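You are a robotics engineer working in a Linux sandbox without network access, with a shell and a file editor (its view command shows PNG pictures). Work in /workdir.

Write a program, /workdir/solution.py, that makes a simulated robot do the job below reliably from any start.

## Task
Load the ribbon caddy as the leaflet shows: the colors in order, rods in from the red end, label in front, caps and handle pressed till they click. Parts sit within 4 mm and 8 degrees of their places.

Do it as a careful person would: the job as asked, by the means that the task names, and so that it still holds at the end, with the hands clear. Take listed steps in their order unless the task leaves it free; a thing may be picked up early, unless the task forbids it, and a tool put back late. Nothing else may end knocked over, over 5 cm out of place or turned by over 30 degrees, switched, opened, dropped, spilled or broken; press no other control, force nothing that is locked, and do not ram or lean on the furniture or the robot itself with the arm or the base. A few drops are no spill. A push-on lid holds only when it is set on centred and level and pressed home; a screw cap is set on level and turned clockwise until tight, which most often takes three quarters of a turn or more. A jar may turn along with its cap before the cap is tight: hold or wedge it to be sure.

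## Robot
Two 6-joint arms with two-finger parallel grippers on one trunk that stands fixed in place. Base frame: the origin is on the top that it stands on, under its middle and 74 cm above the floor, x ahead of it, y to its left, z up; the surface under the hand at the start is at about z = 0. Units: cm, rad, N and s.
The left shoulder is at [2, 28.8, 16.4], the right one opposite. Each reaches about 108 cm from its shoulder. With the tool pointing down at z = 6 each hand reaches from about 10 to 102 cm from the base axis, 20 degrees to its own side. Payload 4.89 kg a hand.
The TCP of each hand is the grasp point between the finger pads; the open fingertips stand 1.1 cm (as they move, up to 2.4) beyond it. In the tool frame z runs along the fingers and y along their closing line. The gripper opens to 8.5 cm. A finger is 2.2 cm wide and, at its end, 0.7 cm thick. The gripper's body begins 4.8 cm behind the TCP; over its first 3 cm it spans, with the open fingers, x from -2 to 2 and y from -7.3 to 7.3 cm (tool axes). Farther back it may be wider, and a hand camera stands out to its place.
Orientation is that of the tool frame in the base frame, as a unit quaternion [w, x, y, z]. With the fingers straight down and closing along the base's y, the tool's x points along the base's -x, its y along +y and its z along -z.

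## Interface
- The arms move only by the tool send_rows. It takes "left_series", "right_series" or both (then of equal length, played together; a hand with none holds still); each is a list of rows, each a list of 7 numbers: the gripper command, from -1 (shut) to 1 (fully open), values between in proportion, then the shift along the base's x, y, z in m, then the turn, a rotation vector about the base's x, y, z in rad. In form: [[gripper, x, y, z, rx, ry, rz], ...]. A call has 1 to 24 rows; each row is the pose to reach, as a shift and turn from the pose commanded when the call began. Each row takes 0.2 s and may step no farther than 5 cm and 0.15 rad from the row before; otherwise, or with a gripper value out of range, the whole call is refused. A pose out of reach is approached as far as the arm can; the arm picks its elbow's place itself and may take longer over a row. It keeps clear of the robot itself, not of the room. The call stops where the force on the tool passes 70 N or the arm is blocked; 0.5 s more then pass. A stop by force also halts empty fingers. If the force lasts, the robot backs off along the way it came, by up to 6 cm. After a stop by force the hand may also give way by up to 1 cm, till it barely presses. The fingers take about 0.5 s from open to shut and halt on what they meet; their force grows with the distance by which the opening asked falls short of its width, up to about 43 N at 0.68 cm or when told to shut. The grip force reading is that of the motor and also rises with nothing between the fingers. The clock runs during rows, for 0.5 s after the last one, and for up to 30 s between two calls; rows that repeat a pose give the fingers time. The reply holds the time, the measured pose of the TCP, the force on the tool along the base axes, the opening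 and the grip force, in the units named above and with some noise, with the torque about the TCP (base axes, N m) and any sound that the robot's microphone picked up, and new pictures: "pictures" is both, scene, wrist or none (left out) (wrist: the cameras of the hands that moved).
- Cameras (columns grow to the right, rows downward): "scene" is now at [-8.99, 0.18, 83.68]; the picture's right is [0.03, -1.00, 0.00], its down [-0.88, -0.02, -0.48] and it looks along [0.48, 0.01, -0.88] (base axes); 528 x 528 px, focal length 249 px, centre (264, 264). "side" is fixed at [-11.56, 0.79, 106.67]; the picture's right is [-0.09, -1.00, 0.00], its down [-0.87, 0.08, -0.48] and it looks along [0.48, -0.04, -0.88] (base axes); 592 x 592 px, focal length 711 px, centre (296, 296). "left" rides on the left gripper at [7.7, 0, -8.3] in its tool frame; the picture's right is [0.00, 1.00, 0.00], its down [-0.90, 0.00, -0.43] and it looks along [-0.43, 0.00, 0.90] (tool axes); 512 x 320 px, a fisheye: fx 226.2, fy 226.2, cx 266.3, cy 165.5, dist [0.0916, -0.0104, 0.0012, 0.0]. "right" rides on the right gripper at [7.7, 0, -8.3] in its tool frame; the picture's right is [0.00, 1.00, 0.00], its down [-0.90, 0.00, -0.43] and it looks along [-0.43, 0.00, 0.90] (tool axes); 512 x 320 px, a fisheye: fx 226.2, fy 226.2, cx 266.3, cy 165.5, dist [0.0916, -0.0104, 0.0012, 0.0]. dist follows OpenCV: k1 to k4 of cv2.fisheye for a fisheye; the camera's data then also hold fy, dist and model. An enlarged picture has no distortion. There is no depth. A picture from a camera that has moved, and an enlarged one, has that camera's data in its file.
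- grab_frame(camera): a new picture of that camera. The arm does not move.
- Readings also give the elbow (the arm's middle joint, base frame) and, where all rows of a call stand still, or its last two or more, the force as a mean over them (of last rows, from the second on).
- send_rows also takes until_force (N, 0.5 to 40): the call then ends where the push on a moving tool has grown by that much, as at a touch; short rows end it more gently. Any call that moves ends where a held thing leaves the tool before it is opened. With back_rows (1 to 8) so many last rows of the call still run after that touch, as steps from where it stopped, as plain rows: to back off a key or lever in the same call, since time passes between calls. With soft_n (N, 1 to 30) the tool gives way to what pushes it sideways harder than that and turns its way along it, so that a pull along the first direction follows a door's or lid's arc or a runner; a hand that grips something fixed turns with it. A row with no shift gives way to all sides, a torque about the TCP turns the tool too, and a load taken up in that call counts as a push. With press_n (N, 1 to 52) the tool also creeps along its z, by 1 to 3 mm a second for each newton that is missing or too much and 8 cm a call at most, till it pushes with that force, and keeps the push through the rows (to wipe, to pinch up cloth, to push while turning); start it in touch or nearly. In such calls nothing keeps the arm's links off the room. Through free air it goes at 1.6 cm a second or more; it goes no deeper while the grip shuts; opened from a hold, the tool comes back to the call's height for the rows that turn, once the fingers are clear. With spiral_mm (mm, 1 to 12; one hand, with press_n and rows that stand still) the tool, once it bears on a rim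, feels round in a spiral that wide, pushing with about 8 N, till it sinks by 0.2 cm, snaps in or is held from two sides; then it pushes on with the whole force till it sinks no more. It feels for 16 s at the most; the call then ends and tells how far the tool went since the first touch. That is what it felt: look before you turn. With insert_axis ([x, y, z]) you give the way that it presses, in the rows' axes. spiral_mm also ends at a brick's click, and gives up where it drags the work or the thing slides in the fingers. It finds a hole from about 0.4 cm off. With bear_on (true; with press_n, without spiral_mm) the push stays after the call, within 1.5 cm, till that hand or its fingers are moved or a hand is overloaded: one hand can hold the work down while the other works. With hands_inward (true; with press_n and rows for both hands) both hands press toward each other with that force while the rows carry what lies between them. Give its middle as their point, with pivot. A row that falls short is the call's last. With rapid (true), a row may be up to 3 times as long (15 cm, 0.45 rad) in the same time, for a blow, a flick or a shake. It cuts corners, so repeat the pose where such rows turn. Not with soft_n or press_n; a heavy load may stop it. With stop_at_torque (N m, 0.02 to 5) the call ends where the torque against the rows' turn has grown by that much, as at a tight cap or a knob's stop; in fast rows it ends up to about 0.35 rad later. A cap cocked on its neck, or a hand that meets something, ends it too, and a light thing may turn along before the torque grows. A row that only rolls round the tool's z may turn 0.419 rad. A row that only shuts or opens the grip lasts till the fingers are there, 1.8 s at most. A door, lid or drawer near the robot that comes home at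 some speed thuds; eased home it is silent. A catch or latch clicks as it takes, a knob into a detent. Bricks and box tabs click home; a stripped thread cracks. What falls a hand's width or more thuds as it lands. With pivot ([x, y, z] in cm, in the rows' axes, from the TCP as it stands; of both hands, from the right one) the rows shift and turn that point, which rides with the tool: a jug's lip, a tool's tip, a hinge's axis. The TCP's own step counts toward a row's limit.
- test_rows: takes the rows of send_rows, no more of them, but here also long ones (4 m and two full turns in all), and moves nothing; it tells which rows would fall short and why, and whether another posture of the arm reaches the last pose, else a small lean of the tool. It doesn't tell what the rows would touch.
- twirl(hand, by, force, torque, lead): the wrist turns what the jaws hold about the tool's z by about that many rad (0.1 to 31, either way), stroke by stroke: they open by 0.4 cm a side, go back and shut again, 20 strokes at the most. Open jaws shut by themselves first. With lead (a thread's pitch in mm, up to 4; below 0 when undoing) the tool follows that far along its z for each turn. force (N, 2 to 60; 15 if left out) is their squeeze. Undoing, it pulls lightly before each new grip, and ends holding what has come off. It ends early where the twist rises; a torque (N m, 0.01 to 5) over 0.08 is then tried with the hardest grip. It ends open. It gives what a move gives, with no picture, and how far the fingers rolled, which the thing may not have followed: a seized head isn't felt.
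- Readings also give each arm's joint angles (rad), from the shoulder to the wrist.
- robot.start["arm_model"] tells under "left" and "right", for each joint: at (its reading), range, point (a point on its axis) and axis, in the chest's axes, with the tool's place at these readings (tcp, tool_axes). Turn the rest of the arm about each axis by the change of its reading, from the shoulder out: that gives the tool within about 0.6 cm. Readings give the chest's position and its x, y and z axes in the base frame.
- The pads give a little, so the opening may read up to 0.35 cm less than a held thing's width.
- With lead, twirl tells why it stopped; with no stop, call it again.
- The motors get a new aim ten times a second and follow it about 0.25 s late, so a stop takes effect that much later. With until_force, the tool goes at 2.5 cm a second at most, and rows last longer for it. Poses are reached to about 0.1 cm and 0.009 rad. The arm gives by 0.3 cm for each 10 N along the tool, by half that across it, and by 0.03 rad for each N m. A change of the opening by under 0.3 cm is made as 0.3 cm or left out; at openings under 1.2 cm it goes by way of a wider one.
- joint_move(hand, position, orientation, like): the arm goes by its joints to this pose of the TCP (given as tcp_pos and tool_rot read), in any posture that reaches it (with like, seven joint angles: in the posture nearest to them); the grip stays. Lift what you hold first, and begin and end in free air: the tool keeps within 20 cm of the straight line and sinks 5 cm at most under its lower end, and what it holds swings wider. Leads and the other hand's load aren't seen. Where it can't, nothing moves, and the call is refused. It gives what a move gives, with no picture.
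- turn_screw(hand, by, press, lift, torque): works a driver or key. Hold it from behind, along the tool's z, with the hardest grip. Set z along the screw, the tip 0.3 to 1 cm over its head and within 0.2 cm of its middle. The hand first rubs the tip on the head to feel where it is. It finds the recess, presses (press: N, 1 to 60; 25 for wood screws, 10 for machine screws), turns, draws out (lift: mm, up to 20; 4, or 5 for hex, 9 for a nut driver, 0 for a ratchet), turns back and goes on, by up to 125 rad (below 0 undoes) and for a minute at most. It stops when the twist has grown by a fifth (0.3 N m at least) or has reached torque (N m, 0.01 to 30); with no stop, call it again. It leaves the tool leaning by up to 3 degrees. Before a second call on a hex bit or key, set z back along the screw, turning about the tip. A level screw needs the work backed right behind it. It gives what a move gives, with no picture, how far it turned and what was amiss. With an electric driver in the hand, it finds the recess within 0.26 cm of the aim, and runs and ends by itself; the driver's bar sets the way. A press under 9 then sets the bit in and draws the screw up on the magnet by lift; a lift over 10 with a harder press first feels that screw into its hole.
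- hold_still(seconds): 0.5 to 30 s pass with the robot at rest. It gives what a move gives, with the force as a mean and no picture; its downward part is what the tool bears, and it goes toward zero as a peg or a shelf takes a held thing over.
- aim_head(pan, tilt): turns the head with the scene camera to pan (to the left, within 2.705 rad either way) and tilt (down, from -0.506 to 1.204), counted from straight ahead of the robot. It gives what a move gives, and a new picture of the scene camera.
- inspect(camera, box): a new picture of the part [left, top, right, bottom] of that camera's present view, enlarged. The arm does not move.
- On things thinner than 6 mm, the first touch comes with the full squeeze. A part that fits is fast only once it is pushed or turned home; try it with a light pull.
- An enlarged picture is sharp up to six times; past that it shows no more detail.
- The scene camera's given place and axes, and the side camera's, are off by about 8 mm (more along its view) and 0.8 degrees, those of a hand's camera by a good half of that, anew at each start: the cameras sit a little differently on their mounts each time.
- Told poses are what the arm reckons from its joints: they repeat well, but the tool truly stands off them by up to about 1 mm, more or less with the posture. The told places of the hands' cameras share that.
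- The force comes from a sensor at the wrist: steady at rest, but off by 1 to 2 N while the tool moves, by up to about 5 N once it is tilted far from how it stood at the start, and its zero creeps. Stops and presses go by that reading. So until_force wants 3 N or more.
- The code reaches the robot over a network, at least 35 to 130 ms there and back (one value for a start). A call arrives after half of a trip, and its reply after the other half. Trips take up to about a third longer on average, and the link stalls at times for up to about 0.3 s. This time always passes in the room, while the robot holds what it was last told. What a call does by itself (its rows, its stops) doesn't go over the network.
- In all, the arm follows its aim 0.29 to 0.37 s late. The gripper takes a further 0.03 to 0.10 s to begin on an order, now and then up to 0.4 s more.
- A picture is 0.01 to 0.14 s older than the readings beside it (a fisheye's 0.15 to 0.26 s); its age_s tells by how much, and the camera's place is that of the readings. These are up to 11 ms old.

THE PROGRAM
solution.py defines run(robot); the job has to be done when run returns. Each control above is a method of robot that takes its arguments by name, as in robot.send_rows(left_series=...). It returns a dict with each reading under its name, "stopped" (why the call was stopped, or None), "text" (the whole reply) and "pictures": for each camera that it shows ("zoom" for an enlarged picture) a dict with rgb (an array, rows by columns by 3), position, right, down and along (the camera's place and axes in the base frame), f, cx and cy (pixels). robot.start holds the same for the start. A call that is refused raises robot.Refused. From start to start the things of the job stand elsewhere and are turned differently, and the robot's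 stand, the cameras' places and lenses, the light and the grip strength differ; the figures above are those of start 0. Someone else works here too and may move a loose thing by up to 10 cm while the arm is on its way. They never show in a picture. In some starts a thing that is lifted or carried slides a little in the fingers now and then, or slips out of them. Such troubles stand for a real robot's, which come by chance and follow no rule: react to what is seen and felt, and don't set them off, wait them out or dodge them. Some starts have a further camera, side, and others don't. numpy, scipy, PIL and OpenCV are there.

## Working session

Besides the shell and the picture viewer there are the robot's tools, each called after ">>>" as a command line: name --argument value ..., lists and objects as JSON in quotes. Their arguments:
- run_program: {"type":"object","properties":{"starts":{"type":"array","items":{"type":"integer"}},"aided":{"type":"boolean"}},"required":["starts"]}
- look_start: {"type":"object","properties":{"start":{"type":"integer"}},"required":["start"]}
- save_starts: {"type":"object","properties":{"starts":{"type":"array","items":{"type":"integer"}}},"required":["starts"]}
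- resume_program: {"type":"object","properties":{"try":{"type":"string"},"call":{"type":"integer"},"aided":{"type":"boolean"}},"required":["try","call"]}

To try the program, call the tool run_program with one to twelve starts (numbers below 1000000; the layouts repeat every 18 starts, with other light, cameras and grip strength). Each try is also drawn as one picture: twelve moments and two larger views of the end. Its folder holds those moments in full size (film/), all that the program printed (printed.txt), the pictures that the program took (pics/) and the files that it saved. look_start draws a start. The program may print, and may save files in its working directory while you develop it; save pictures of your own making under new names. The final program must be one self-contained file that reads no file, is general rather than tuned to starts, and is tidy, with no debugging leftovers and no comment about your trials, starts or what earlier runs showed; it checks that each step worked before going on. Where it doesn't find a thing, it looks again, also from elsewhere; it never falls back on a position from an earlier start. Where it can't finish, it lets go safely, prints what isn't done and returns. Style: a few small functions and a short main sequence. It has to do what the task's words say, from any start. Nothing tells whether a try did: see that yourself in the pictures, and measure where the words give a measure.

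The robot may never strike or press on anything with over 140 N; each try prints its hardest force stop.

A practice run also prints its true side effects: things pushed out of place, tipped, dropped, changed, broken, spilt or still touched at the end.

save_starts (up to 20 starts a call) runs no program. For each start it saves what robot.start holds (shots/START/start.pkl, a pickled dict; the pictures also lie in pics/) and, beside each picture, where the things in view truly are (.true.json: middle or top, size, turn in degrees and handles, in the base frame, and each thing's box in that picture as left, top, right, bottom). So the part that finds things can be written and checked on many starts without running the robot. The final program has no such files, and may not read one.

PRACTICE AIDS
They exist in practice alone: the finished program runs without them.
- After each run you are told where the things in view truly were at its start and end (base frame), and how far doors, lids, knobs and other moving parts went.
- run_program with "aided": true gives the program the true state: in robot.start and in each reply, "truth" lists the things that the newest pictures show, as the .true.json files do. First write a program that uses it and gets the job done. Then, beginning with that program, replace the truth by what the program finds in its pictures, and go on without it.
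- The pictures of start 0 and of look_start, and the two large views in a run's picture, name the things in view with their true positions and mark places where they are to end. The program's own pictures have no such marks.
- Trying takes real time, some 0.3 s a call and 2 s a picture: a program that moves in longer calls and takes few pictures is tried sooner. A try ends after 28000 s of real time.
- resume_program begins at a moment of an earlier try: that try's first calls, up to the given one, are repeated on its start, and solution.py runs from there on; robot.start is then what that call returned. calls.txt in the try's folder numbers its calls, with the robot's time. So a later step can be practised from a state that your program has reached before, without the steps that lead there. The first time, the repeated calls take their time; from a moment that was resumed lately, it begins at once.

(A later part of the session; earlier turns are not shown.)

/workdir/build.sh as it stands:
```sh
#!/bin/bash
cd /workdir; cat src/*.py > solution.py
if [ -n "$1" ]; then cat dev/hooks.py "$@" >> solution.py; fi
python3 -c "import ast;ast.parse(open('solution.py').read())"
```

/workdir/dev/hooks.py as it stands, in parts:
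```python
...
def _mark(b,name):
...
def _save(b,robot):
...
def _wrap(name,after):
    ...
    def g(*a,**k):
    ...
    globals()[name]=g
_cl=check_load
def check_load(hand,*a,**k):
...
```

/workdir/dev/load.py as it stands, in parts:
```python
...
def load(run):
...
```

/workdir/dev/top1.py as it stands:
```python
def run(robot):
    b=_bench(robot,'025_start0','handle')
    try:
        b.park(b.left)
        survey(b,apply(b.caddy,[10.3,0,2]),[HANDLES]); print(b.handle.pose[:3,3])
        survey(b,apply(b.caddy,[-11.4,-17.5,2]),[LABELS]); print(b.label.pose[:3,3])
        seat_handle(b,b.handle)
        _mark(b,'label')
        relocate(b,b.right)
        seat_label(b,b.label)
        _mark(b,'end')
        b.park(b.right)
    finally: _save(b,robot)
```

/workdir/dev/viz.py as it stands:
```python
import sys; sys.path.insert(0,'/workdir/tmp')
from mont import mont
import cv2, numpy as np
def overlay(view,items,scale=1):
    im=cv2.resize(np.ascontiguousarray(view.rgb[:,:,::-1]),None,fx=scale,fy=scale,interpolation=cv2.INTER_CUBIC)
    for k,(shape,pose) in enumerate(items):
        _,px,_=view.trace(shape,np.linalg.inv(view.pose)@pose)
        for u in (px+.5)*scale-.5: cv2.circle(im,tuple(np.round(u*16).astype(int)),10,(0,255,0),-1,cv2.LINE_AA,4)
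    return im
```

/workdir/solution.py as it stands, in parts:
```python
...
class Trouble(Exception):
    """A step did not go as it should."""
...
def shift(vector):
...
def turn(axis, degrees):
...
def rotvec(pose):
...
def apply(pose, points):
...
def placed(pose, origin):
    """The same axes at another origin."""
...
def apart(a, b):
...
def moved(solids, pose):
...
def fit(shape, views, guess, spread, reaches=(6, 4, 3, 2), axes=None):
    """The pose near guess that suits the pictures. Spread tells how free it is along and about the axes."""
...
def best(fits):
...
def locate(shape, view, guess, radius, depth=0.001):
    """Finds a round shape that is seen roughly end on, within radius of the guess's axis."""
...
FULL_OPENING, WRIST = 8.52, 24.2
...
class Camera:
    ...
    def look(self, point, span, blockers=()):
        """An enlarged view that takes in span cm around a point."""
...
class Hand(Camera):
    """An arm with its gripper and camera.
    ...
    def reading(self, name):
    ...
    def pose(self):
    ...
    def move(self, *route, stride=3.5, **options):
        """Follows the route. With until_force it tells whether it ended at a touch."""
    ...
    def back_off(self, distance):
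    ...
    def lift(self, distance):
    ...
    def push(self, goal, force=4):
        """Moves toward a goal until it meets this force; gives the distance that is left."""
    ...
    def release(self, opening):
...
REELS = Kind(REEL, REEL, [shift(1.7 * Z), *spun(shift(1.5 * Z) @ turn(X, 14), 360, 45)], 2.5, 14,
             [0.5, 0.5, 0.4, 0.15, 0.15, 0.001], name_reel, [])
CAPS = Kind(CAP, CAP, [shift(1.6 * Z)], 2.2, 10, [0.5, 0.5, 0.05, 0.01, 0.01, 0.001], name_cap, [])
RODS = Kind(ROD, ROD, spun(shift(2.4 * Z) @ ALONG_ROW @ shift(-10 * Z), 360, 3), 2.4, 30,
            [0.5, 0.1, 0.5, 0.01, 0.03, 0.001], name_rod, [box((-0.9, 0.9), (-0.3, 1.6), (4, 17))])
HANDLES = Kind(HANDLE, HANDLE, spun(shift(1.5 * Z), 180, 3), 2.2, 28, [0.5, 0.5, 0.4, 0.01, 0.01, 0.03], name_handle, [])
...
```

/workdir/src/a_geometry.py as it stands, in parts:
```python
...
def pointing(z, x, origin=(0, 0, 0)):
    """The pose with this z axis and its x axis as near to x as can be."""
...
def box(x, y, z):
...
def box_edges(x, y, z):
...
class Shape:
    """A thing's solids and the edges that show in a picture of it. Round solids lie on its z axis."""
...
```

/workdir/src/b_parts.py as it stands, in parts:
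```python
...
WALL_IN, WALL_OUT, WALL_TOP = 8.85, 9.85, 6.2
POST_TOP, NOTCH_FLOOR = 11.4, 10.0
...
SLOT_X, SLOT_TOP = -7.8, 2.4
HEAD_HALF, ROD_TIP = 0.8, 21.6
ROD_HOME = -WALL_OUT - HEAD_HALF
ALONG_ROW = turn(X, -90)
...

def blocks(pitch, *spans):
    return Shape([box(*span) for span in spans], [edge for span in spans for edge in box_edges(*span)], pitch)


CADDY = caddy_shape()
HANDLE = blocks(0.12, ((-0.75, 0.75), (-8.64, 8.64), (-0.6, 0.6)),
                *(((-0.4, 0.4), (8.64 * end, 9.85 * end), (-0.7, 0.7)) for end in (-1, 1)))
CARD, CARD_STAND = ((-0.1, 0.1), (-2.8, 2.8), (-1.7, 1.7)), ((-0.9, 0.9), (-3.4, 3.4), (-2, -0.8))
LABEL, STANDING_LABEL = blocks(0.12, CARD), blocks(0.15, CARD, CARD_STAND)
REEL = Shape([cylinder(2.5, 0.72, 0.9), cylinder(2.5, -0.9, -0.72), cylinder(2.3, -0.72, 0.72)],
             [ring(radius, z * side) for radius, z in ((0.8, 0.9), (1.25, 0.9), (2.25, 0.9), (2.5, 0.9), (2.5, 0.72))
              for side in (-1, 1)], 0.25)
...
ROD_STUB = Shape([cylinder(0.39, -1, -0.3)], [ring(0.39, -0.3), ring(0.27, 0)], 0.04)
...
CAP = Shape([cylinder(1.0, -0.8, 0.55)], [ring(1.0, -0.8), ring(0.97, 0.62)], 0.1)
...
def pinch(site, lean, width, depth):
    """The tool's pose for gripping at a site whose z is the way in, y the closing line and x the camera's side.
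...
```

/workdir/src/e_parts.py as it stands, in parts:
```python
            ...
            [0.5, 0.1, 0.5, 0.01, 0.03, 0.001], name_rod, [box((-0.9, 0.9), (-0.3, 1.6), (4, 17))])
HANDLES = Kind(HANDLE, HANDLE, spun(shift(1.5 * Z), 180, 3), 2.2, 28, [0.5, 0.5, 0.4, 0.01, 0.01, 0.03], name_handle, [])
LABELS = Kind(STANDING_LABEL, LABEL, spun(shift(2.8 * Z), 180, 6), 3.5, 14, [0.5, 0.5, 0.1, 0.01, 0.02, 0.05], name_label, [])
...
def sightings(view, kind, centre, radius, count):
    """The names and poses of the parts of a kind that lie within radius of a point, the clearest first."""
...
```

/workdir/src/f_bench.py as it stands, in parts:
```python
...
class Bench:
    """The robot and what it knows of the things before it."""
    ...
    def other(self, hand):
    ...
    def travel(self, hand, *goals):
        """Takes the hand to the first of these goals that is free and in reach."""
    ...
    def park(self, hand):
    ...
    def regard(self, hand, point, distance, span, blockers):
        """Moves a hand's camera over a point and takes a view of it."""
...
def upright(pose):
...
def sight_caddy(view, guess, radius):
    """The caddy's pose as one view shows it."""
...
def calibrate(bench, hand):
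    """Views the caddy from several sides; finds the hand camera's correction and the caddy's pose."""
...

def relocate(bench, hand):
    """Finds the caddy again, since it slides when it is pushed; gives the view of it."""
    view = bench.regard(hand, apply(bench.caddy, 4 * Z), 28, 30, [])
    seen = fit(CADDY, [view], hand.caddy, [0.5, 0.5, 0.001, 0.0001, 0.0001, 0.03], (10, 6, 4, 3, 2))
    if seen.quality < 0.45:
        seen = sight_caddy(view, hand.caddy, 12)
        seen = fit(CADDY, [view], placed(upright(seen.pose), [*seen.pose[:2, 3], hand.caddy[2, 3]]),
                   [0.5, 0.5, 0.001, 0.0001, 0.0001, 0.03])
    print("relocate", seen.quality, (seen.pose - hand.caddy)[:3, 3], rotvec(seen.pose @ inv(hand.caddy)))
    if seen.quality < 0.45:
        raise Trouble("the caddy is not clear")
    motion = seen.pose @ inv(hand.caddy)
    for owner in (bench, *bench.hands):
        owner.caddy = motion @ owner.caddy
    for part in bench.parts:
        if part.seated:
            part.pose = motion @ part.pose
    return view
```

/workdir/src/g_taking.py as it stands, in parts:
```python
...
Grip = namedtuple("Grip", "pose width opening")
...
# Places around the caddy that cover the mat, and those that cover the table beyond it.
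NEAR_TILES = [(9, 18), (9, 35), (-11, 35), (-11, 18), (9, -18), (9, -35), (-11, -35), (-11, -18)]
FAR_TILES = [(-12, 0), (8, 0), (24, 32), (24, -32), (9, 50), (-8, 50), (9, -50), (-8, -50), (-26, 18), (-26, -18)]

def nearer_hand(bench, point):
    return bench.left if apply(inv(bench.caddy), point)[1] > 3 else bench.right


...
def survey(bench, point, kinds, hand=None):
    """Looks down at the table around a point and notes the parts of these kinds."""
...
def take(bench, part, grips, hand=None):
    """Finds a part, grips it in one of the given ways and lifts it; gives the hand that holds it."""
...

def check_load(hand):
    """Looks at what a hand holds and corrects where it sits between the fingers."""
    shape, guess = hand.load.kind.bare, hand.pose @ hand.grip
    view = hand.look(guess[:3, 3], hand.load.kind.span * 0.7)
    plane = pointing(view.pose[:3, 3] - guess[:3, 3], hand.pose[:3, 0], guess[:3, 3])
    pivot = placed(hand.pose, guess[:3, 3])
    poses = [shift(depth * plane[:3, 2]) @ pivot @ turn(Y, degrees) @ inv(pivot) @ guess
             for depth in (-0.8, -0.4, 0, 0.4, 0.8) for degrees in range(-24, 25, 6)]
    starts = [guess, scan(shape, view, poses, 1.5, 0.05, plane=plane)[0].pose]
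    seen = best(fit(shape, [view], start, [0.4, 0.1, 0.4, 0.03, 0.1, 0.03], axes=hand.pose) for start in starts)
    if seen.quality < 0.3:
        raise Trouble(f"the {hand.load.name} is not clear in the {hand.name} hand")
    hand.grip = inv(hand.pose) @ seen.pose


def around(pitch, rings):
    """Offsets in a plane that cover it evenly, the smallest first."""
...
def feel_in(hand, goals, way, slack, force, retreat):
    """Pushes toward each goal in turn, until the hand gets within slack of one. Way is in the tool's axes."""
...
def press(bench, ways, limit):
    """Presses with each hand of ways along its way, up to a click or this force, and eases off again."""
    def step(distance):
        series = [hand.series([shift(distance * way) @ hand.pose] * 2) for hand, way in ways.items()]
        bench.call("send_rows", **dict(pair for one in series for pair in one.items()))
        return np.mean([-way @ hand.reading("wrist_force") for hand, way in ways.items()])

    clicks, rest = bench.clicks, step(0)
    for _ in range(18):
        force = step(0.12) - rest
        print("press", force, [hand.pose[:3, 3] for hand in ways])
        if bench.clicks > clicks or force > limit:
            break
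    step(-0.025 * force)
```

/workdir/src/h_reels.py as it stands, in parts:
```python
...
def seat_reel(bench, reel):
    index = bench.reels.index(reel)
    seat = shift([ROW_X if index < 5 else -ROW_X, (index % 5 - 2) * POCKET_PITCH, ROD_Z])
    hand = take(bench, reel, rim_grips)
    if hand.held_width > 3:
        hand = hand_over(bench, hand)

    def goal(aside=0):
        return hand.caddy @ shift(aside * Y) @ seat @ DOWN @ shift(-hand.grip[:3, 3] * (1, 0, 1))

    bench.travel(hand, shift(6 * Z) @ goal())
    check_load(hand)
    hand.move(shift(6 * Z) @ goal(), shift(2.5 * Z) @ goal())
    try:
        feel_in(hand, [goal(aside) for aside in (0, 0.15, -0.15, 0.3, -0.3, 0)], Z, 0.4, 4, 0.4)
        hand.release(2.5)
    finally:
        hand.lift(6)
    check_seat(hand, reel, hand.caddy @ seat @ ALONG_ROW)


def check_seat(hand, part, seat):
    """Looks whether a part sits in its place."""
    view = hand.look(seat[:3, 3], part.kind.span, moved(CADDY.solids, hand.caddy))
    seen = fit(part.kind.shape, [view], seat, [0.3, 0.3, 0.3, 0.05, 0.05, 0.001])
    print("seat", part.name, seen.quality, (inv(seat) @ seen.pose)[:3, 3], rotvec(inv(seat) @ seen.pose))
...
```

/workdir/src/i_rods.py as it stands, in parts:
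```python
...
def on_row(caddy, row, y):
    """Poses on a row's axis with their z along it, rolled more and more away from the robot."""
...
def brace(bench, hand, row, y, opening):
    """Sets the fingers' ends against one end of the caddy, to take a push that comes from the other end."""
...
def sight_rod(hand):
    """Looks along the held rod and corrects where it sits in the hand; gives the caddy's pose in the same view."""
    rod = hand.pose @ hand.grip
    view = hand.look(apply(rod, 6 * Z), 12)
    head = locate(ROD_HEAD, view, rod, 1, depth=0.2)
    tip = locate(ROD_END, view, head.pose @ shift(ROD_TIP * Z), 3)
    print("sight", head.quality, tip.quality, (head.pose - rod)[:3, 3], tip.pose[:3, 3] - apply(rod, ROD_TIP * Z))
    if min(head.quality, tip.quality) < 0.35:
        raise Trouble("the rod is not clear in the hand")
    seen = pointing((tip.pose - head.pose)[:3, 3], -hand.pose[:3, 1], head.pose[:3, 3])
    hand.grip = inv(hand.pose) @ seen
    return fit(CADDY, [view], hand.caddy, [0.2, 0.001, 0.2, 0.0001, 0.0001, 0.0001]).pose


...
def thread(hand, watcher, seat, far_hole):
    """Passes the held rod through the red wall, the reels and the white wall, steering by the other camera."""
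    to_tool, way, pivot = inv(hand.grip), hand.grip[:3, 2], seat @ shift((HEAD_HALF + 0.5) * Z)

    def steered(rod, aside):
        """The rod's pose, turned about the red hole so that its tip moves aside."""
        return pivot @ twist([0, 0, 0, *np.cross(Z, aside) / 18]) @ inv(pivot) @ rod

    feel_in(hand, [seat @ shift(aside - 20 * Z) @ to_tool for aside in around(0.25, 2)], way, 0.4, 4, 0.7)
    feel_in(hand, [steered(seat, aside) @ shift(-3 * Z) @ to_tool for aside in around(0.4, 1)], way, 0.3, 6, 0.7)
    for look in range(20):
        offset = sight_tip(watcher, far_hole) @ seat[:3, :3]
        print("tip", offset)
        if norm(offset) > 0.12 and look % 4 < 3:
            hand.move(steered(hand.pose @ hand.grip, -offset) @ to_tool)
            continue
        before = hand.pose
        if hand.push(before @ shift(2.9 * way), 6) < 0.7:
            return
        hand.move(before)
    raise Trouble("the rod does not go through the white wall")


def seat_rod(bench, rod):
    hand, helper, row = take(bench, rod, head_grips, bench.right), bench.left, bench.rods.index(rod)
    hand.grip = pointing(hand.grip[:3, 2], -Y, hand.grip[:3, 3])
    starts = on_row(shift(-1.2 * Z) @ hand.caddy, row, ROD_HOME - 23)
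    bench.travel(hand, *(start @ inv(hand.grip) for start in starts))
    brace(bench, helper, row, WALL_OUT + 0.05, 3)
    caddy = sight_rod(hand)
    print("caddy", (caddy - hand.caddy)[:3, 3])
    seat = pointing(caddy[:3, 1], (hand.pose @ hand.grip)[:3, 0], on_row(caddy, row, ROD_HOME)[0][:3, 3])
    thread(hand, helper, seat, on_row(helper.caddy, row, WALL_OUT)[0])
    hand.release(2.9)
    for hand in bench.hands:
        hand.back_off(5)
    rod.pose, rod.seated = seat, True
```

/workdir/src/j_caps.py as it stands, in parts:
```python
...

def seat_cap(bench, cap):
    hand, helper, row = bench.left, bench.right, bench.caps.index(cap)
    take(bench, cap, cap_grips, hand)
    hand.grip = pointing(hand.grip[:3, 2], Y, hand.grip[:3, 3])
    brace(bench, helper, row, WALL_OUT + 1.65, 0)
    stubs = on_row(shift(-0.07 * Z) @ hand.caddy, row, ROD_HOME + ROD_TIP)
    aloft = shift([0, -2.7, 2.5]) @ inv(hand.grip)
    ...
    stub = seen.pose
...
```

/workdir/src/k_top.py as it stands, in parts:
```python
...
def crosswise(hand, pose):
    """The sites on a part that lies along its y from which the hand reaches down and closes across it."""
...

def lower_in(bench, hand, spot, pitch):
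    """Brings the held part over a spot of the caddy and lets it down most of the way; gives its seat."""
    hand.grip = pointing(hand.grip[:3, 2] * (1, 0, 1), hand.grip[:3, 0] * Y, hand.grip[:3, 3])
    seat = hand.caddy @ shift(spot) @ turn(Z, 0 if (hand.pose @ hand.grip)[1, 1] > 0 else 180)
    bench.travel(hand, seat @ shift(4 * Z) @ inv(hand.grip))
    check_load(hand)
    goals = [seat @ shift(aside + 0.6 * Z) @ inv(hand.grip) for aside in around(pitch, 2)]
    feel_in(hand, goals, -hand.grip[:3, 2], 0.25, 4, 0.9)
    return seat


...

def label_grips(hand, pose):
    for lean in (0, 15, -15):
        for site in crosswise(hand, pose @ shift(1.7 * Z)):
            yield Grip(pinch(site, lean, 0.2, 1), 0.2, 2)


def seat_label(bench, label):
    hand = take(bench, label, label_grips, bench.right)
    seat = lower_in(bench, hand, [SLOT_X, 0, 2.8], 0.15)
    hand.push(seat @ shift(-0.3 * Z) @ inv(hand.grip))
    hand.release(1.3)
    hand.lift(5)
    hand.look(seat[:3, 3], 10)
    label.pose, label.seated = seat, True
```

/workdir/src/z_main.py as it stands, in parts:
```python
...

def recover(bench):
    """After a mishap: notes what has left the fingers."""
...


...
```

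```bash
cd /workdir && python3 - <<'EOF'
p='src/b_parts.py'; s=open(p).read()
a=s.index('HANDLE = blocks'); b=s.index('CARD, CARD_STAND')
s=s[:a]+"HANDLE = handle_shape()\n"+s[b:]
s=s.replace('''def blocks(''','''def handle_shape():
    """Only the ends of the handle have edges sharp enough to measure by."""
    edges = []
    for end in (-1, 1):
        edges += box_edges((-0.4, 0.4), (8.75 * end, WALL_OUT * end), (-0.7, 0.7))[1:]
        edges += [np.array([(x, y * end, z) for y in (6.7, 8.5)]) for x in (-0.81, 0.81) for z in (-0.5, 0.5)]
        edges += [np.array([(x, 8.72 * end, z) for x in (-0.6, 0.6)]) for z in (-0.55, 0.55)]
    return Shape([box((-0.81, 0.81), (-8.72, 8.72), (-0.55, 0.55)),
                  box((-0.4, 0.4), (-WALL_OUT, WALL_OUT), (-0.7, 0.7))], edges, 0.06)


def blocks(''')
open(p,'w').write(s)
p='src/e_parts.py'; s=open(p).read()
s=s.replace("[0.5, 0.5, 0.4, 0.01, 0.01, 0.03], name_handle","[0.5, 0.5, 0.4, 0.001, 0.001, 0.03], name_handle")
open(p,'w').write(s)
p='src/g_taking.py'; s=open(p).read()
s=s.replace("def check_load(hand):","def check_load(hand, roll=0.03):").replace("[0.4, 0.1, 0.4, 0.03, 0.1, 0.03]","[0.4, 0.1, 0.4, roll, 0.1, 0.03]")
open(p,'w').write(s)
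p='src/k_top.py'; s=open(p).read()
s=s.replace("    hand.grip = pointing(hand.grip[:3, 2] * (1, 0, 1), hand.grip[:3, 0] * Y, hand.grip[:3, 3])\n","")
s=s.replace("check_load(hand)","check_load(hand, 0.003)").replace("0.25, 4, 0.9)","0.25, 7, 0.9)")
open(p,'w').write(s)
EOF
./build.sh dev/top1.py
```

```text
(no output)
```

>>> resume_program --try "025_start0" --call 515 --aided true

```text
start 0: the program ran to its end; ended at 736 s after 59 calls; force stops 0; side effects: none; picture: runs/030_start0/film.png
truly, at the start (base frame, cm): purple satin reel middle [28.0, -19.7, 1.7], turned -90.0 degrees; blue satin reel middle [29.0, 15.3, 1.7], turned 73.0 degrees; green satin reel middle [30.9, -34.4, 1.7], turned 121.0 degrees; yellow satin reel middle [37.0, 13.8, 1.7], turned -90.0 degrees; black satin reel middle [39.3, -22.6, 1.7], turned 45.0 degrees; white satin reel middle [14.7, 28.5, 1.7], turned 116.0 degrees; pink satin reel middle [40.7, -31.3, 1.7], turned -138.0 degrees; red satin reel middle [36.6, 30.7, 1.4], turned -134.0 degrees; orange satin reel middle [25.4, -26.2, 1.7], turned -87.0 degrees; brown satin reel middle [43.3, 22.6, 1.4], turned -171.0 degrees; red headed rod middle [18.6, -2.9, 2.4], turned -180.0 degrees; red headed rod middle [15.0, -2.9, 2.4], turned -180.0 degrees; caddy label middle [18.0, -20.2, 2.8], turned -90.0 degrees; white rod cap middle [18.0, 12.3, 1.6], turned -90.0 degrees; white rod cap middle [17.0, 17.0, 1.6], turned 149.0 degrees; caddy handle middle [39.7, -2.7, 1.5], turned -90.0 degrees
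truly, at the end (base frame, cm): purple satin reel middle [33.4, 3.9, 4.6], turned 0.0 degrees; blue satin reel middle [33.4, 0.6, 4.6], turned 0.0 degrees; green satin reel middle [33.4, -2.7, 4.6], turned -180.0 degrees; yellow satin reel middle [33.4, -6.0, 4.6], turned -180.0 degrees; black satin reel middle [33.4, -9.3, 4.6], turned 0.0 degrees; white satin reel middle [25.8, 3.9, 4.6], turned 0.0 degrees; pink satin reel middle [25.8, 0.5, 4.6], turned -180.0 degrees; red satin reel middle [25.8, -2.7, 4.6], turned -180.0 degrees; orange satin reel middle [25.8, -6.0, 4.6], turned 0.0 degrees; brown satin reel middle [25.8, -9.3, 4.6], turned -180.0 degrees; red headed rod middle [33.5, -3.0, 4.5], turned -180.0 degrees; red headed rod middle [25.8, -3.0, 4.5], turned -180.0 degrees; caddy label middle [21.8, -2.7, 2.9], turned -90.0 degrees; white rod cap middle [33.4, 8.1, 4.5], turned -180.0 degrees; white rod cap middle [25.8, 8.0, 4.5], turned 0.0 degrees; caddy handle middle [29.6, -2.7, 10.7], turned -90.0 degrees
[39.64 -2.76  1.41]
[ 17.95 -20.3    2.86]
  [529] push right left 0.05 F [-1.1  1.4  0.5]
  load right moved [ 0.07 -0.01 -0.08] [ 0.32 -0.07 -0.02] at [ 0.05 -0.01  2.13]
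  [537] push right left 0.04 F [2.3 0.7 1.5]
press -0.10000000000000009 [array([29.76, -2.76, 13.26])]
press 1.4999999999999998 [array([29.72, -2.74, 13.23])]
press 4.4 [array([29.74, -2.74, 13.12])]
press 4.6000000000000005 [array([29.71, -2.68, 13.05])]
press 3.9000000000000004 [array([29.75, -2.74, 12.93])]
press 4.4 [array([29.72, -2.68, 12.85])]
press 8.799999999999999 [array([29.74, -2.65, 12.83])]
press 11.899999999999999 [array([29.74, -2.66, 12.82])]
press 14.1 [array([29.74, -2.67, 12.81])]
  [548] sound [('heard', 'snap')]
press 15.2 [array([29.73, -2.72, 12.69])]
== label call 551 t 705
relocate 0.7700635350670931 [-0.01 -0.01 -0.  ] [0. 0. 0.]
  [560] push right left -0.03 F [-0.7  0.7  0.2]
  load right moved [ 0.13  0.02 -0.39] [-0.04 -2.6   0.34] at [0.06 0.02 2.68]
  [568] push right left 0.32 F [-0.8  0.6  0.9]
  [569] push right left 0.97 F [-0.7  0.5  1. ]
== end call 572 t 732
```

```bash
cd /workdir && cat > tmp/t.py <<'EOF'
exec(open('/workdir/dev/load.py').read())
V=load('030_start0')['views']; ims=[]
for i,d in enumerate(V): print(i,d['tag'],d['step'],[(t['centre'],t.get('tilt')) for t in d['truth'] if 'label' in t['name']])
d=V[5]; s=sightings(d['view'],LABELS,d['point'],1.7,1); print(s[0][1][:3,3]); ims.append(overlay(d['view'],[(STANDING_LABEL,s[0][1])]))
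d=V[6]; g=d['tools']['right']@d['grips']['right']; print(g[:3,3]); ims.append(overlay(d['view'],[(LABEL,g)]))
ims.append(overlay(V[7]['view'],[]))
cv2.imwrite('tmp/a.png',np.hstack(ims))
EOF
python3 tmp/t.py
```

```text
0 regard  [([18.0, -20.2, 2.8], 0)]
1 regard  [([18.0, -20.2, 2.8], 0)]
2 examine  [([18.0, -20.2, 2.8], 0)]
3 check_load  [([18.0, -20.2, 2.8], 0)]
4 regard label [([18.0, -20.2, 2.8], 0)]
5 examine label [([18.0, -20.2, 2.8], 0)]
6 check_load label [([21.7, -2.7, 6.7], 0)]
7 seat_label label [([21.8, -2.7, 2.9], 0)]
[ 17.958 -20.238   3.023]
[21.696 -2.728  6.953]
```

View /workdir/tmp/a.png

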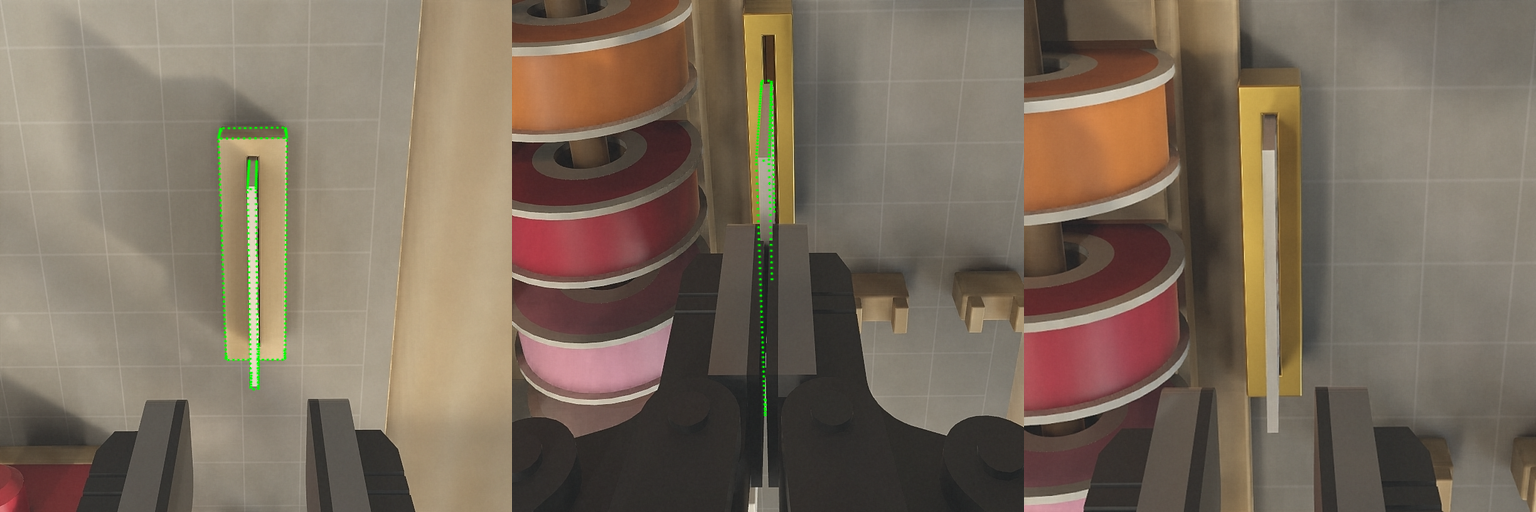

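View /workdir/runs/030_start0/film.png

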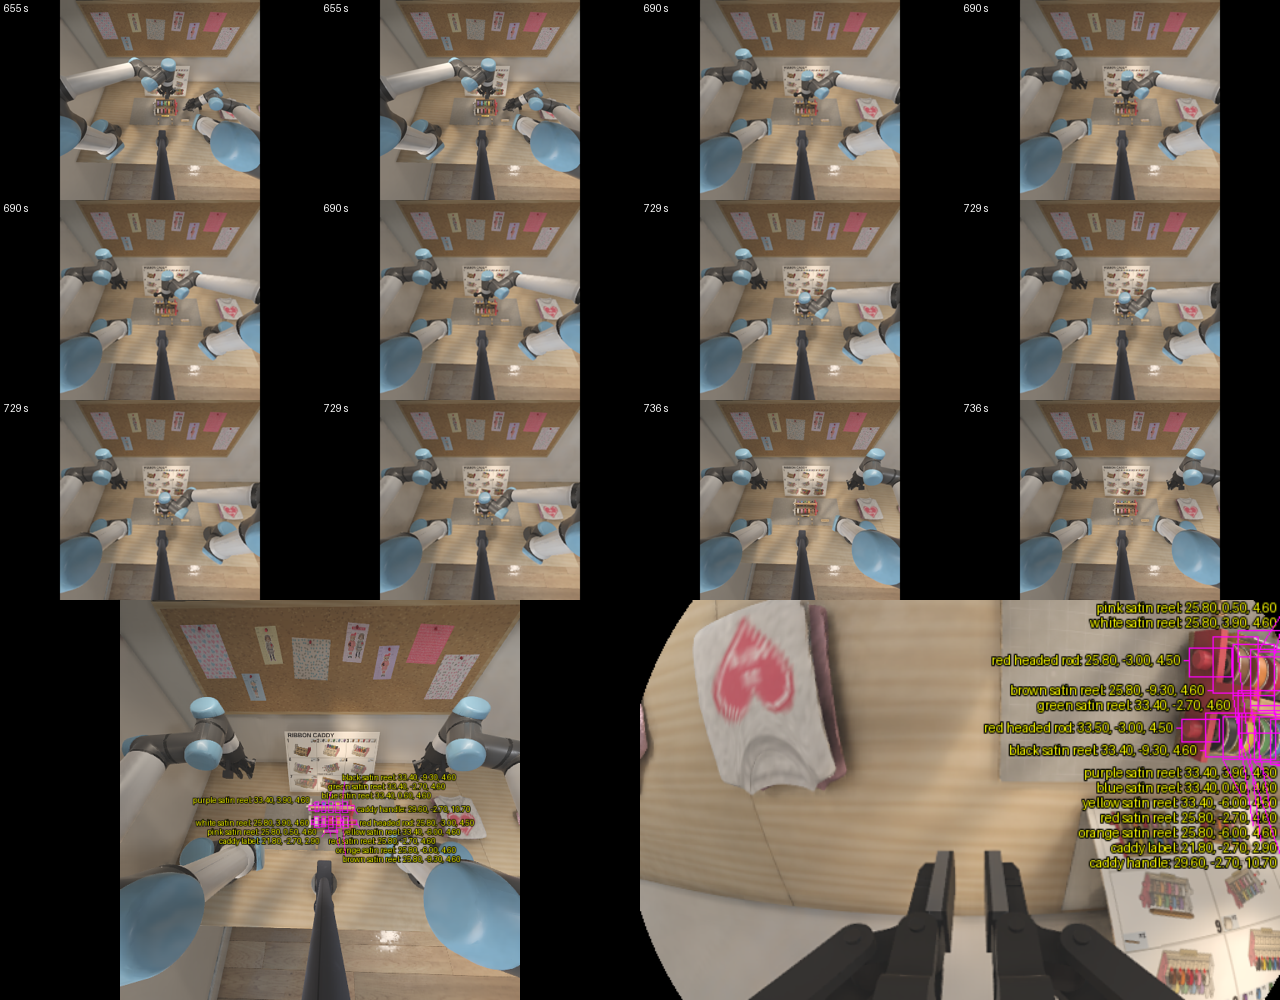

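```bash
cd /workdir && python3 - <<'EOF'
def sub(p,a,b):
    s=open(p).read(); assert a in s,(p,a); open(p,'w').write(s.replace(a,b))
def cut(p,a,b,new):
    s=open(p).read(); i=s.index(a); j=s.index(b,i) if b else len(s); open(p,'w').write(s[:i]+new+s[j:])

cut('src/b_parts.py','def blocks(','CADDY = ','')
cut('src/b_parts.py','LABEL, STANDING_LABEL','REEL = ','''LABEL = Shape([box(*CARD)], [np.array([(x, y, z) for x in CARD[0]]) for y in CARD[1] for z in CARD[2]], 0.01)
STANDING_LABEL = Shape([box(*CARD), box(*CARD_STAND)], box_edges(*CARD) + box_edges(*CARD_STAND), 0.15)
''')
cut('src/f_bench.py','def relocate',None,'''def refit_caddy(view, guess):
    """The caddy's pose near a guess, given that it can only slide and turn on the mat."""
    return fit(CADDY, [view], guess, [0.5, 0.5, 0.001, 0.0001, 0.0001, 0.03], (10, 6, 4, 3, 2))


def caddy_moved(hand):
    seen = refit_caddy(hand.look(apply(hand.caddy, 4 * Z), 30), hand.caddy)
    return seen.quality < 0.3 or apart(seen.pose, hand.caddy) > 0.25


def relocate(bench, hand):
    """Finds the caddy again, since it slides when it is pushed."""
    for radius in (4, 12, 20):
        view = bench.regard(hand, apply(bench.caddy, 4 * Z), 26 + radius / 2, 26 + radius, [])
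        seen = refit_caddy(view, hand.caddy)
        if seen.quality < 0.6:
            rough = upright(inv(hand.caddy) @ sight_caddy(view, hand.caddy, radius).pose)
            seen = best([seen, refit_caddy(view, hand.caddy @ rough)])
        if seen.quality > 0.5:
            break
    else:
        raise Trouble("the caddy is not clear")
    motion = seen.pose @ inv(hand.caddy)
    bench.fixtures = moved(bench.fixtures, inv(motion @ bench.caddy) @ bench.caddy)
    for owner in (bench, *bench.hands):
        owner.caddy = motion @ owner.caddy
    for part in bench.parts:
        if part.seated:
            part.pose = motion @ part.pose


''')
cut('src/g_taking.py','NEAR_TILES =','def nearer_hand','''NEAR_TILES = [(9, 18), (9, 35), (-11, 35), (-11, 18), (9, -18), (9, -35), (-11, -35), (-11, -18), (-12, 0), (10, 0)]
FAR_TILES = [(24, 32), (24, -32), (9, 50), (-8, 50), (9, -50), (-8, -50), (-26, 18), (-26, -18)]


''')
sub('src/g_taking.py','''        print("press", force, [hand.pose[:3, 3] for hand in ways])\n''','')
s=open('src/g_taking.py').read().rstrip()+'''


def check_seat(hand, part, shape, seat):
    """Looks whether a part that was let go sits in its place."""
    view = hand.look(seat[:3, 3], part.kind.span, moved(CADDY.solids, hand.caddy))
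    seen = fit(shape, [view], seat, [0.3, 0.3, 0.3, 0.05, 0.05, 0.001])
    print("seat", part.name, round(seen.quality, 2), (inv(seat) @ seen.pose)[:3, 3])
    part.pose, part.seated = seat, True


'''
open('src/g_taking.py','w').write(s)
cut('src/h_reels.py','    bench.travel(hand, shift(6 * Z) @ goal())',None,'''    bench.travel(hand, shift(6 * Z) @ goal())
    if caddy_moved(hand):
        relocate(bench, hand)
        bench.travel(hand, shift(6 * Z) @ goal())
    check_load(hand)
    hand.move(shift(6 * Z) @ goal(), shift(2.5 * Z) @ goal())
    try:
        feel_in(hand, [goal(aside) for aside in (0, 0.15, -0.15, 0.3, -0.3, 0)], Z, 0.4, 4, 0.4)
        hand.release(2.5)
    finally:
        hand.lift(6)
    check_seat(hand, reel, REEL, hand.caddy @ seat @ ALONG_ROW)


''')
p='src/i_rods.py'
for t in ('    print("sight", head.quality, tip.quality, (head.pose - rod)[:3, 3], tip.pose[:3, 3] - apply(rod, ROD_TIP * Z))\n','        print("tip", offset)\n'): sub(p,t,'')
cut(p,'def seat_rod',None,'''def seat_rod(bench, rod):
    hand, helper, row = bench.right, bench.left, sum(other.seated for other in bench.rods)
    relocate(bench, hand)
    take(bench, rod, head_grips, hand)
    hand.grip = pointing(hand.grip[:3, 2], -Y, hand.grip[:3, 3])
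    bench.travel(hand, *(spot @ inv(hand.grip) for spot in on_row(shift(-1.2 * Z) @ hand.caddy, row, ROD_HOME - 23)))
    brace(bench, helper, row, WALL_OUT + 0.05, 3)
    caddy = sight_rod(hand)
    seat = pointing(caddy[:3, 1], (hand.pose @ hand.grip)[:3, 0], on_row(caddy, row, ROD_HOME)[0][:3, 3])
    try:
        thread(hand, helper, seat, on_row(helper.caddy, row, WALL_OUT)[0])
    except Trouble:
        hand.move(seat @ shift(-23 * Z) @ inv(hand.grip), stride=1)
        raise
    finally:
        helper.back_off(5)
    hand.release(2.9)
    hand.back_off(5)
    rod.pose, rod.seated = seat, True


''')
cut('src/j_caps.py','def seat_cap',None,'''def slip_on(bench, hand, row):
    """Puts the held cap on a rod's end; gives the pose of that end."""
    hand.grip = pointing(hand.grip[:3, 2], Y, hand.grip[:3, 3])
    stubs = on_row(shift(-0.07 * Z) @ hand.caddy, row, ROD_HOME + ROD_TIP)
    aloft = shift([0, -2.7, 2.5]) @ inv(hand.grip)
    stub = bench.travel(hand, *(stub @ aloft for stub in stubs)) @ inv(aloft)
    stub = locate(ROD_STUB, hand.look(stub[:3, 3], 4), stub, 0.25).pose
    hand.move(stub @ shift(2 * Z) @ inv(hand.grip))
    check_load(hand)
    to_tool, way = inv(pointing(hand.grip[:3, 2], Y, hand.grip[:3, 3])), -hand.grip[:3, 2]
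    try:
        feel_in(hand, [stub @ shift(aside) @ to_tool for aside in around(0.2, 2)], way, 0.2, 4, 0.6)
    except Trouble:
        hand.move(stub @ shift(2.5 * Z) @ to_tool)
        raise
    return stub


def seat_cap(bench, cap):
    hand, helper, row = bench.left, bench.right, sum(other.seated for other in bench.caps)
    relocate(bench, hand)
    take(bench, cap, cap_grips, hand)
    brace(bench, helper, row, WALL_OUT + 1.65, 0)
    clicks, stub = bench.clicks, slip_on(bench, hand, row)
    ways = {hand: -stub[:3, 2], helper: stub[:3, 2]}
    press(bench, ways, 26)
    hand.release(3)
    hand.back_off(4)
    check_seat(hand, cap, CAP, stub)
    if bench.clicks == clicks:
        brace(bench, hand, row, WALL_OUT + 1.9, 0)
        press(bench, ways, 40)
        hand.back_off(4)
    helper.back_off(4)


''')
cut('src/k_top.py','def lower_in',None,'''def label_grips(hand, pose):
    for lean in (0, 15, -15):
        for site in crosswise(hand, pose @ shift(1.7 * Z)):
            yield Grip(pinch(site, lean, 0.2, 1), 0.2, 2)


def lower_in(bench, part, grips, spot, pitch):
    """Takes a part and lets it down most of the way into its opening at a spot of the caddy; gives its seat."""
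    hand = bench.right
    bench.park(bench.left)
    relocate(bench, hand)
    take(bench, part, grips, hand)
    seat = hand.caddy @ shift(spot) @ turn(Z, 0 if (hand.pose @ hand.grip)[1, 1] > 0 else 180)
    bench.travel(hand, seat @ shift(4 * Z) @ inv(hand.grip))
    check_load(hand, 0.003)
    goals = [seat @ shift(aside + 0.6 * Z) @ inv(hand.grip) for aside in around(pitch, 2)]
    feel_in(hand, goals, -hand.grip[:3, 2], 0.25, 7, 0.9)
    return seat


def seat_handle(bench, handle):
    hand, clicks = bench.right, bench.clicks
    seat = lower_in(bench, handle, handle_grips, [0, 0, NOTCH_FLOOR + 0.7], 0.2)
    press(bench, {hand: -Z}, 35)
    hand.release(3)
    hand.lift(5)
    check_seat(hand, handle, HANDLE, seat)


def seat_label(bench, label):
    hand = bench.right
    seat = lower_in(bench, label, label_grips, [SLOT_X, 0, 2.9], 0.15)
    hand.push(seat @ shift(-0.3 * Z) @ inv(hand.grip))
    hand.release(1.3)
    hand.lift(5)
    check_seat(hand, label, LABEL, seat)


''')
cut('src/z_main.py','    for hand in bench.hands:\n        calibrate','def recover','''    for hand in bench.hands:
        calibrate(bench, hand)
        for x, y in NEAR_TILES:
            tile = apply(bench.caddy, [x, y, 2])
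            if nearer_hand(bench, tile) is hand:
                survey(bench, tile, [REELS, CAPS, LABELS] if y else [RODS, HANDLES])
        bench.park(hand)


''')
s=open('src/z_main.py').read().rstrip()+'''


def withdraw(bench):
    """Sets down on the table whatever is still held, and takes the hands clear."""
    for hand in bench.hands:
        with contextlib.suppress(Trouble):
            if hand.load:
                spots = [apply(bench.caddy, [x, y * hand.side, 12]) for x in (0, 8, -8) for y in (30, 22, 38)]
                bench.travel(hand, *(placed(hand.pose, spot) for spot in spots))
                hand.push(shift(-12 * Z) @ hand.pose)
                hand.release(min(hand.held_width + 1.5, FULL_OPENING))
                hand.lift(6)
            bench.park(hand)


def run(robot):
    bench = Bench(robot)
    try:
        persist(bench, take_stock)
        for reel in bench.reels:
            persist(bench, seat_reel, reel)
        for rod in sorted(bench.rods, key=lambda rod: 0 if rod.place is None else -rod.place[0]):
            persist(bench, seat_rod, rod)
        for cap in bench.caps:
            persist(bench, seat_cap, cap)
        persist(bench, seat_handle, bench.handle)
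        persist(bench, seat_label, bench.label)
    except (Trouble, robot.Refused) as trouble:
        print(f"Stopped: {trouble}. Not done: {', '.join(part.name for part in bench.parts if not part.seated)}.")
    if bench.caddy is not None:
        withdraw(bench)
'''
open('src/z_main.py','w').write(s)

# dev hooks: compact one-line log per step
cut('dev/hooks.py','_cl=check_load','_RESUME','''_OUT=open('trace.txt','w')
def _t(*a): print('[%d]'%_N[0],*a,file=_OUT,flush=True)
_cl=check_load
def check_load(hand,*a,**k):
    g=hand.grip; r=_cl(hand,*a,**k); _t('load',hand.name,'moved',(hand.grip-g)[:3,3],np.degrees(rotvec(hand.grip@inv(g))),'at',hand.grip[:3,3]); return r
_push=Hand.push
def _push2(self,goal,*a,**k):
    r=_push(self,goal,*a,**k); _t('push',self.name,_inspect.stack()[1].function,'left %.2f'%r,'F',np.array(self.reading('wrist_force'))); return r
Hand.push=_push2
_wrap('refit_caddy',lambda r,v,g:_t('caddy %.2f'%r.quality,(r.pose-g)[:3,3],'%.2f'%np.degrees(rotvec(r.pose@inv(g))[2])))
_wrap('sight_tip',lambda r,*a:_t('tip',r))
_wrap('locate',lambda r,s,v,g,*a,**k:_t('locate',[n for n,x in globals().items() if x is s][0],'%.2f'%r.quality,(r.pose-g)[:3,3]))
_wrap('take_stock',lambda r,b:_t('missing',[p.name for p in b.parts if p.pose is None]))
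_print=print
def print(*a,**k):
    if 'file' in k: return _print(*a,**k)
    _t(*a)
    if not str(a[0]).startswith(('==','seat')) and 'snap' not in str(a): _print(_TAG[0],'[%d]'%_N[0],*a)
_persist=persist
def persist(b,step,*a):
    _mark(b,(a[0].name+(str(b.parts.index(a[0])%2) if a[0].name in('rod','cap') else '')) if a else 'stock'); return _persist(b,step,*a)
_run=run
def run(robot):
    try: _run(robot)
    finally: _mark(_B[0],'end'); _save(_B[0],robot); _print('clicks',_B[0].clicks)

''')
EOF
echo "" > dev/full.py; ./build.sh dev/full.py; python3 -c "exec(open('solution.py').read())"; rm -f trace.txt
cat > tmp/t.py <<'EOF'
exec(open('/workdir/dev/load.py').read())
import time
for run in ('011_start0','011_start13','009_start18','009_start31','030_start0'):
  for i,d in enumerate(load(run)['views']):
    if d['tag']=='regard':
        t=time.time(); s=sightings(d['view'],LABELS,d['point'],12,6); print(run,i,d['point'][:2],[(n,p[:3,3]) for n,p in s],round(time.time()-t,1)) if s else 0
V=load('030_start0')['views']; d=V[6]; tool=d['tools']['right']; g=tool@d['grips']['right']
f=fit(LABEL,[d['view']],g,[.4,.1,.4,.003,.1,.03],axes=tool); print(f.quality,f.pose[:3,3],np.degrees(rotvec(f.pose)))
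d=V[7]; g=d['caddy']@shift([SLOT_X,0,2.9]); f=fit(LABEL,[d['view']],g,[0.3, 0.3, 0.3, 0.05, 0.05, 0.001]); print(f.quality,f.pose[:3,3],g[:3,3])
EOF
python3 tmp/t.py
```

```text
011_start0 7 [38.424 15.245] [('label', array([46.929, 17.428,  2.796]))] 0.5
011_start0 10 [18.424 15.226] [('label', array([29.887,  7.495,  2.778]))] 0.5
011_start0 19 [ 18.43  -20.777] [('label', array([ 17.943, -20.26 ,   2.852])), ('label', array([ 14.308, -10.078,   2.832]))] 0.5
011_start13 16 [ 43.366 -25.65 ] [('label', array([ 51.886, -27.816,   2.796]))] 0.5
011_start13 19 [ 23.366 -25.633] [('label', array([ 22.506, -25.144,   2.689]))] 0.5
009_start18 19 [ 18.493 -20.672] [('label', array([ 17.648, -20.174,   2.635])), ('label', array([22.919, -9.005,  2.782]))] 0.5
009_start31 7 [43.506 10.366] [('label', array([52.029, 12.512,  2.799]))] 0.4
009_start31 16 [ 43.595 -25.671] [('label', array([ 52.125, -27.98 ,   2.804]))] 0.4
009_start31 19 [ 23.595 -25.715] [('label', array([ 23.051, -25.176,   2.911]))] 0.5
030_start0 1 [ 18.115 -20.279] [('label', array([ 17.947, -20.298,   2.858]))] 0.4
0.6956624562769452 [21.695 -2.562  6.676] [1.43  0.069 0.491]
0.4741056406638839 [21.662 -2.709  2.908] [21.663 -2.785  3.045]
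```

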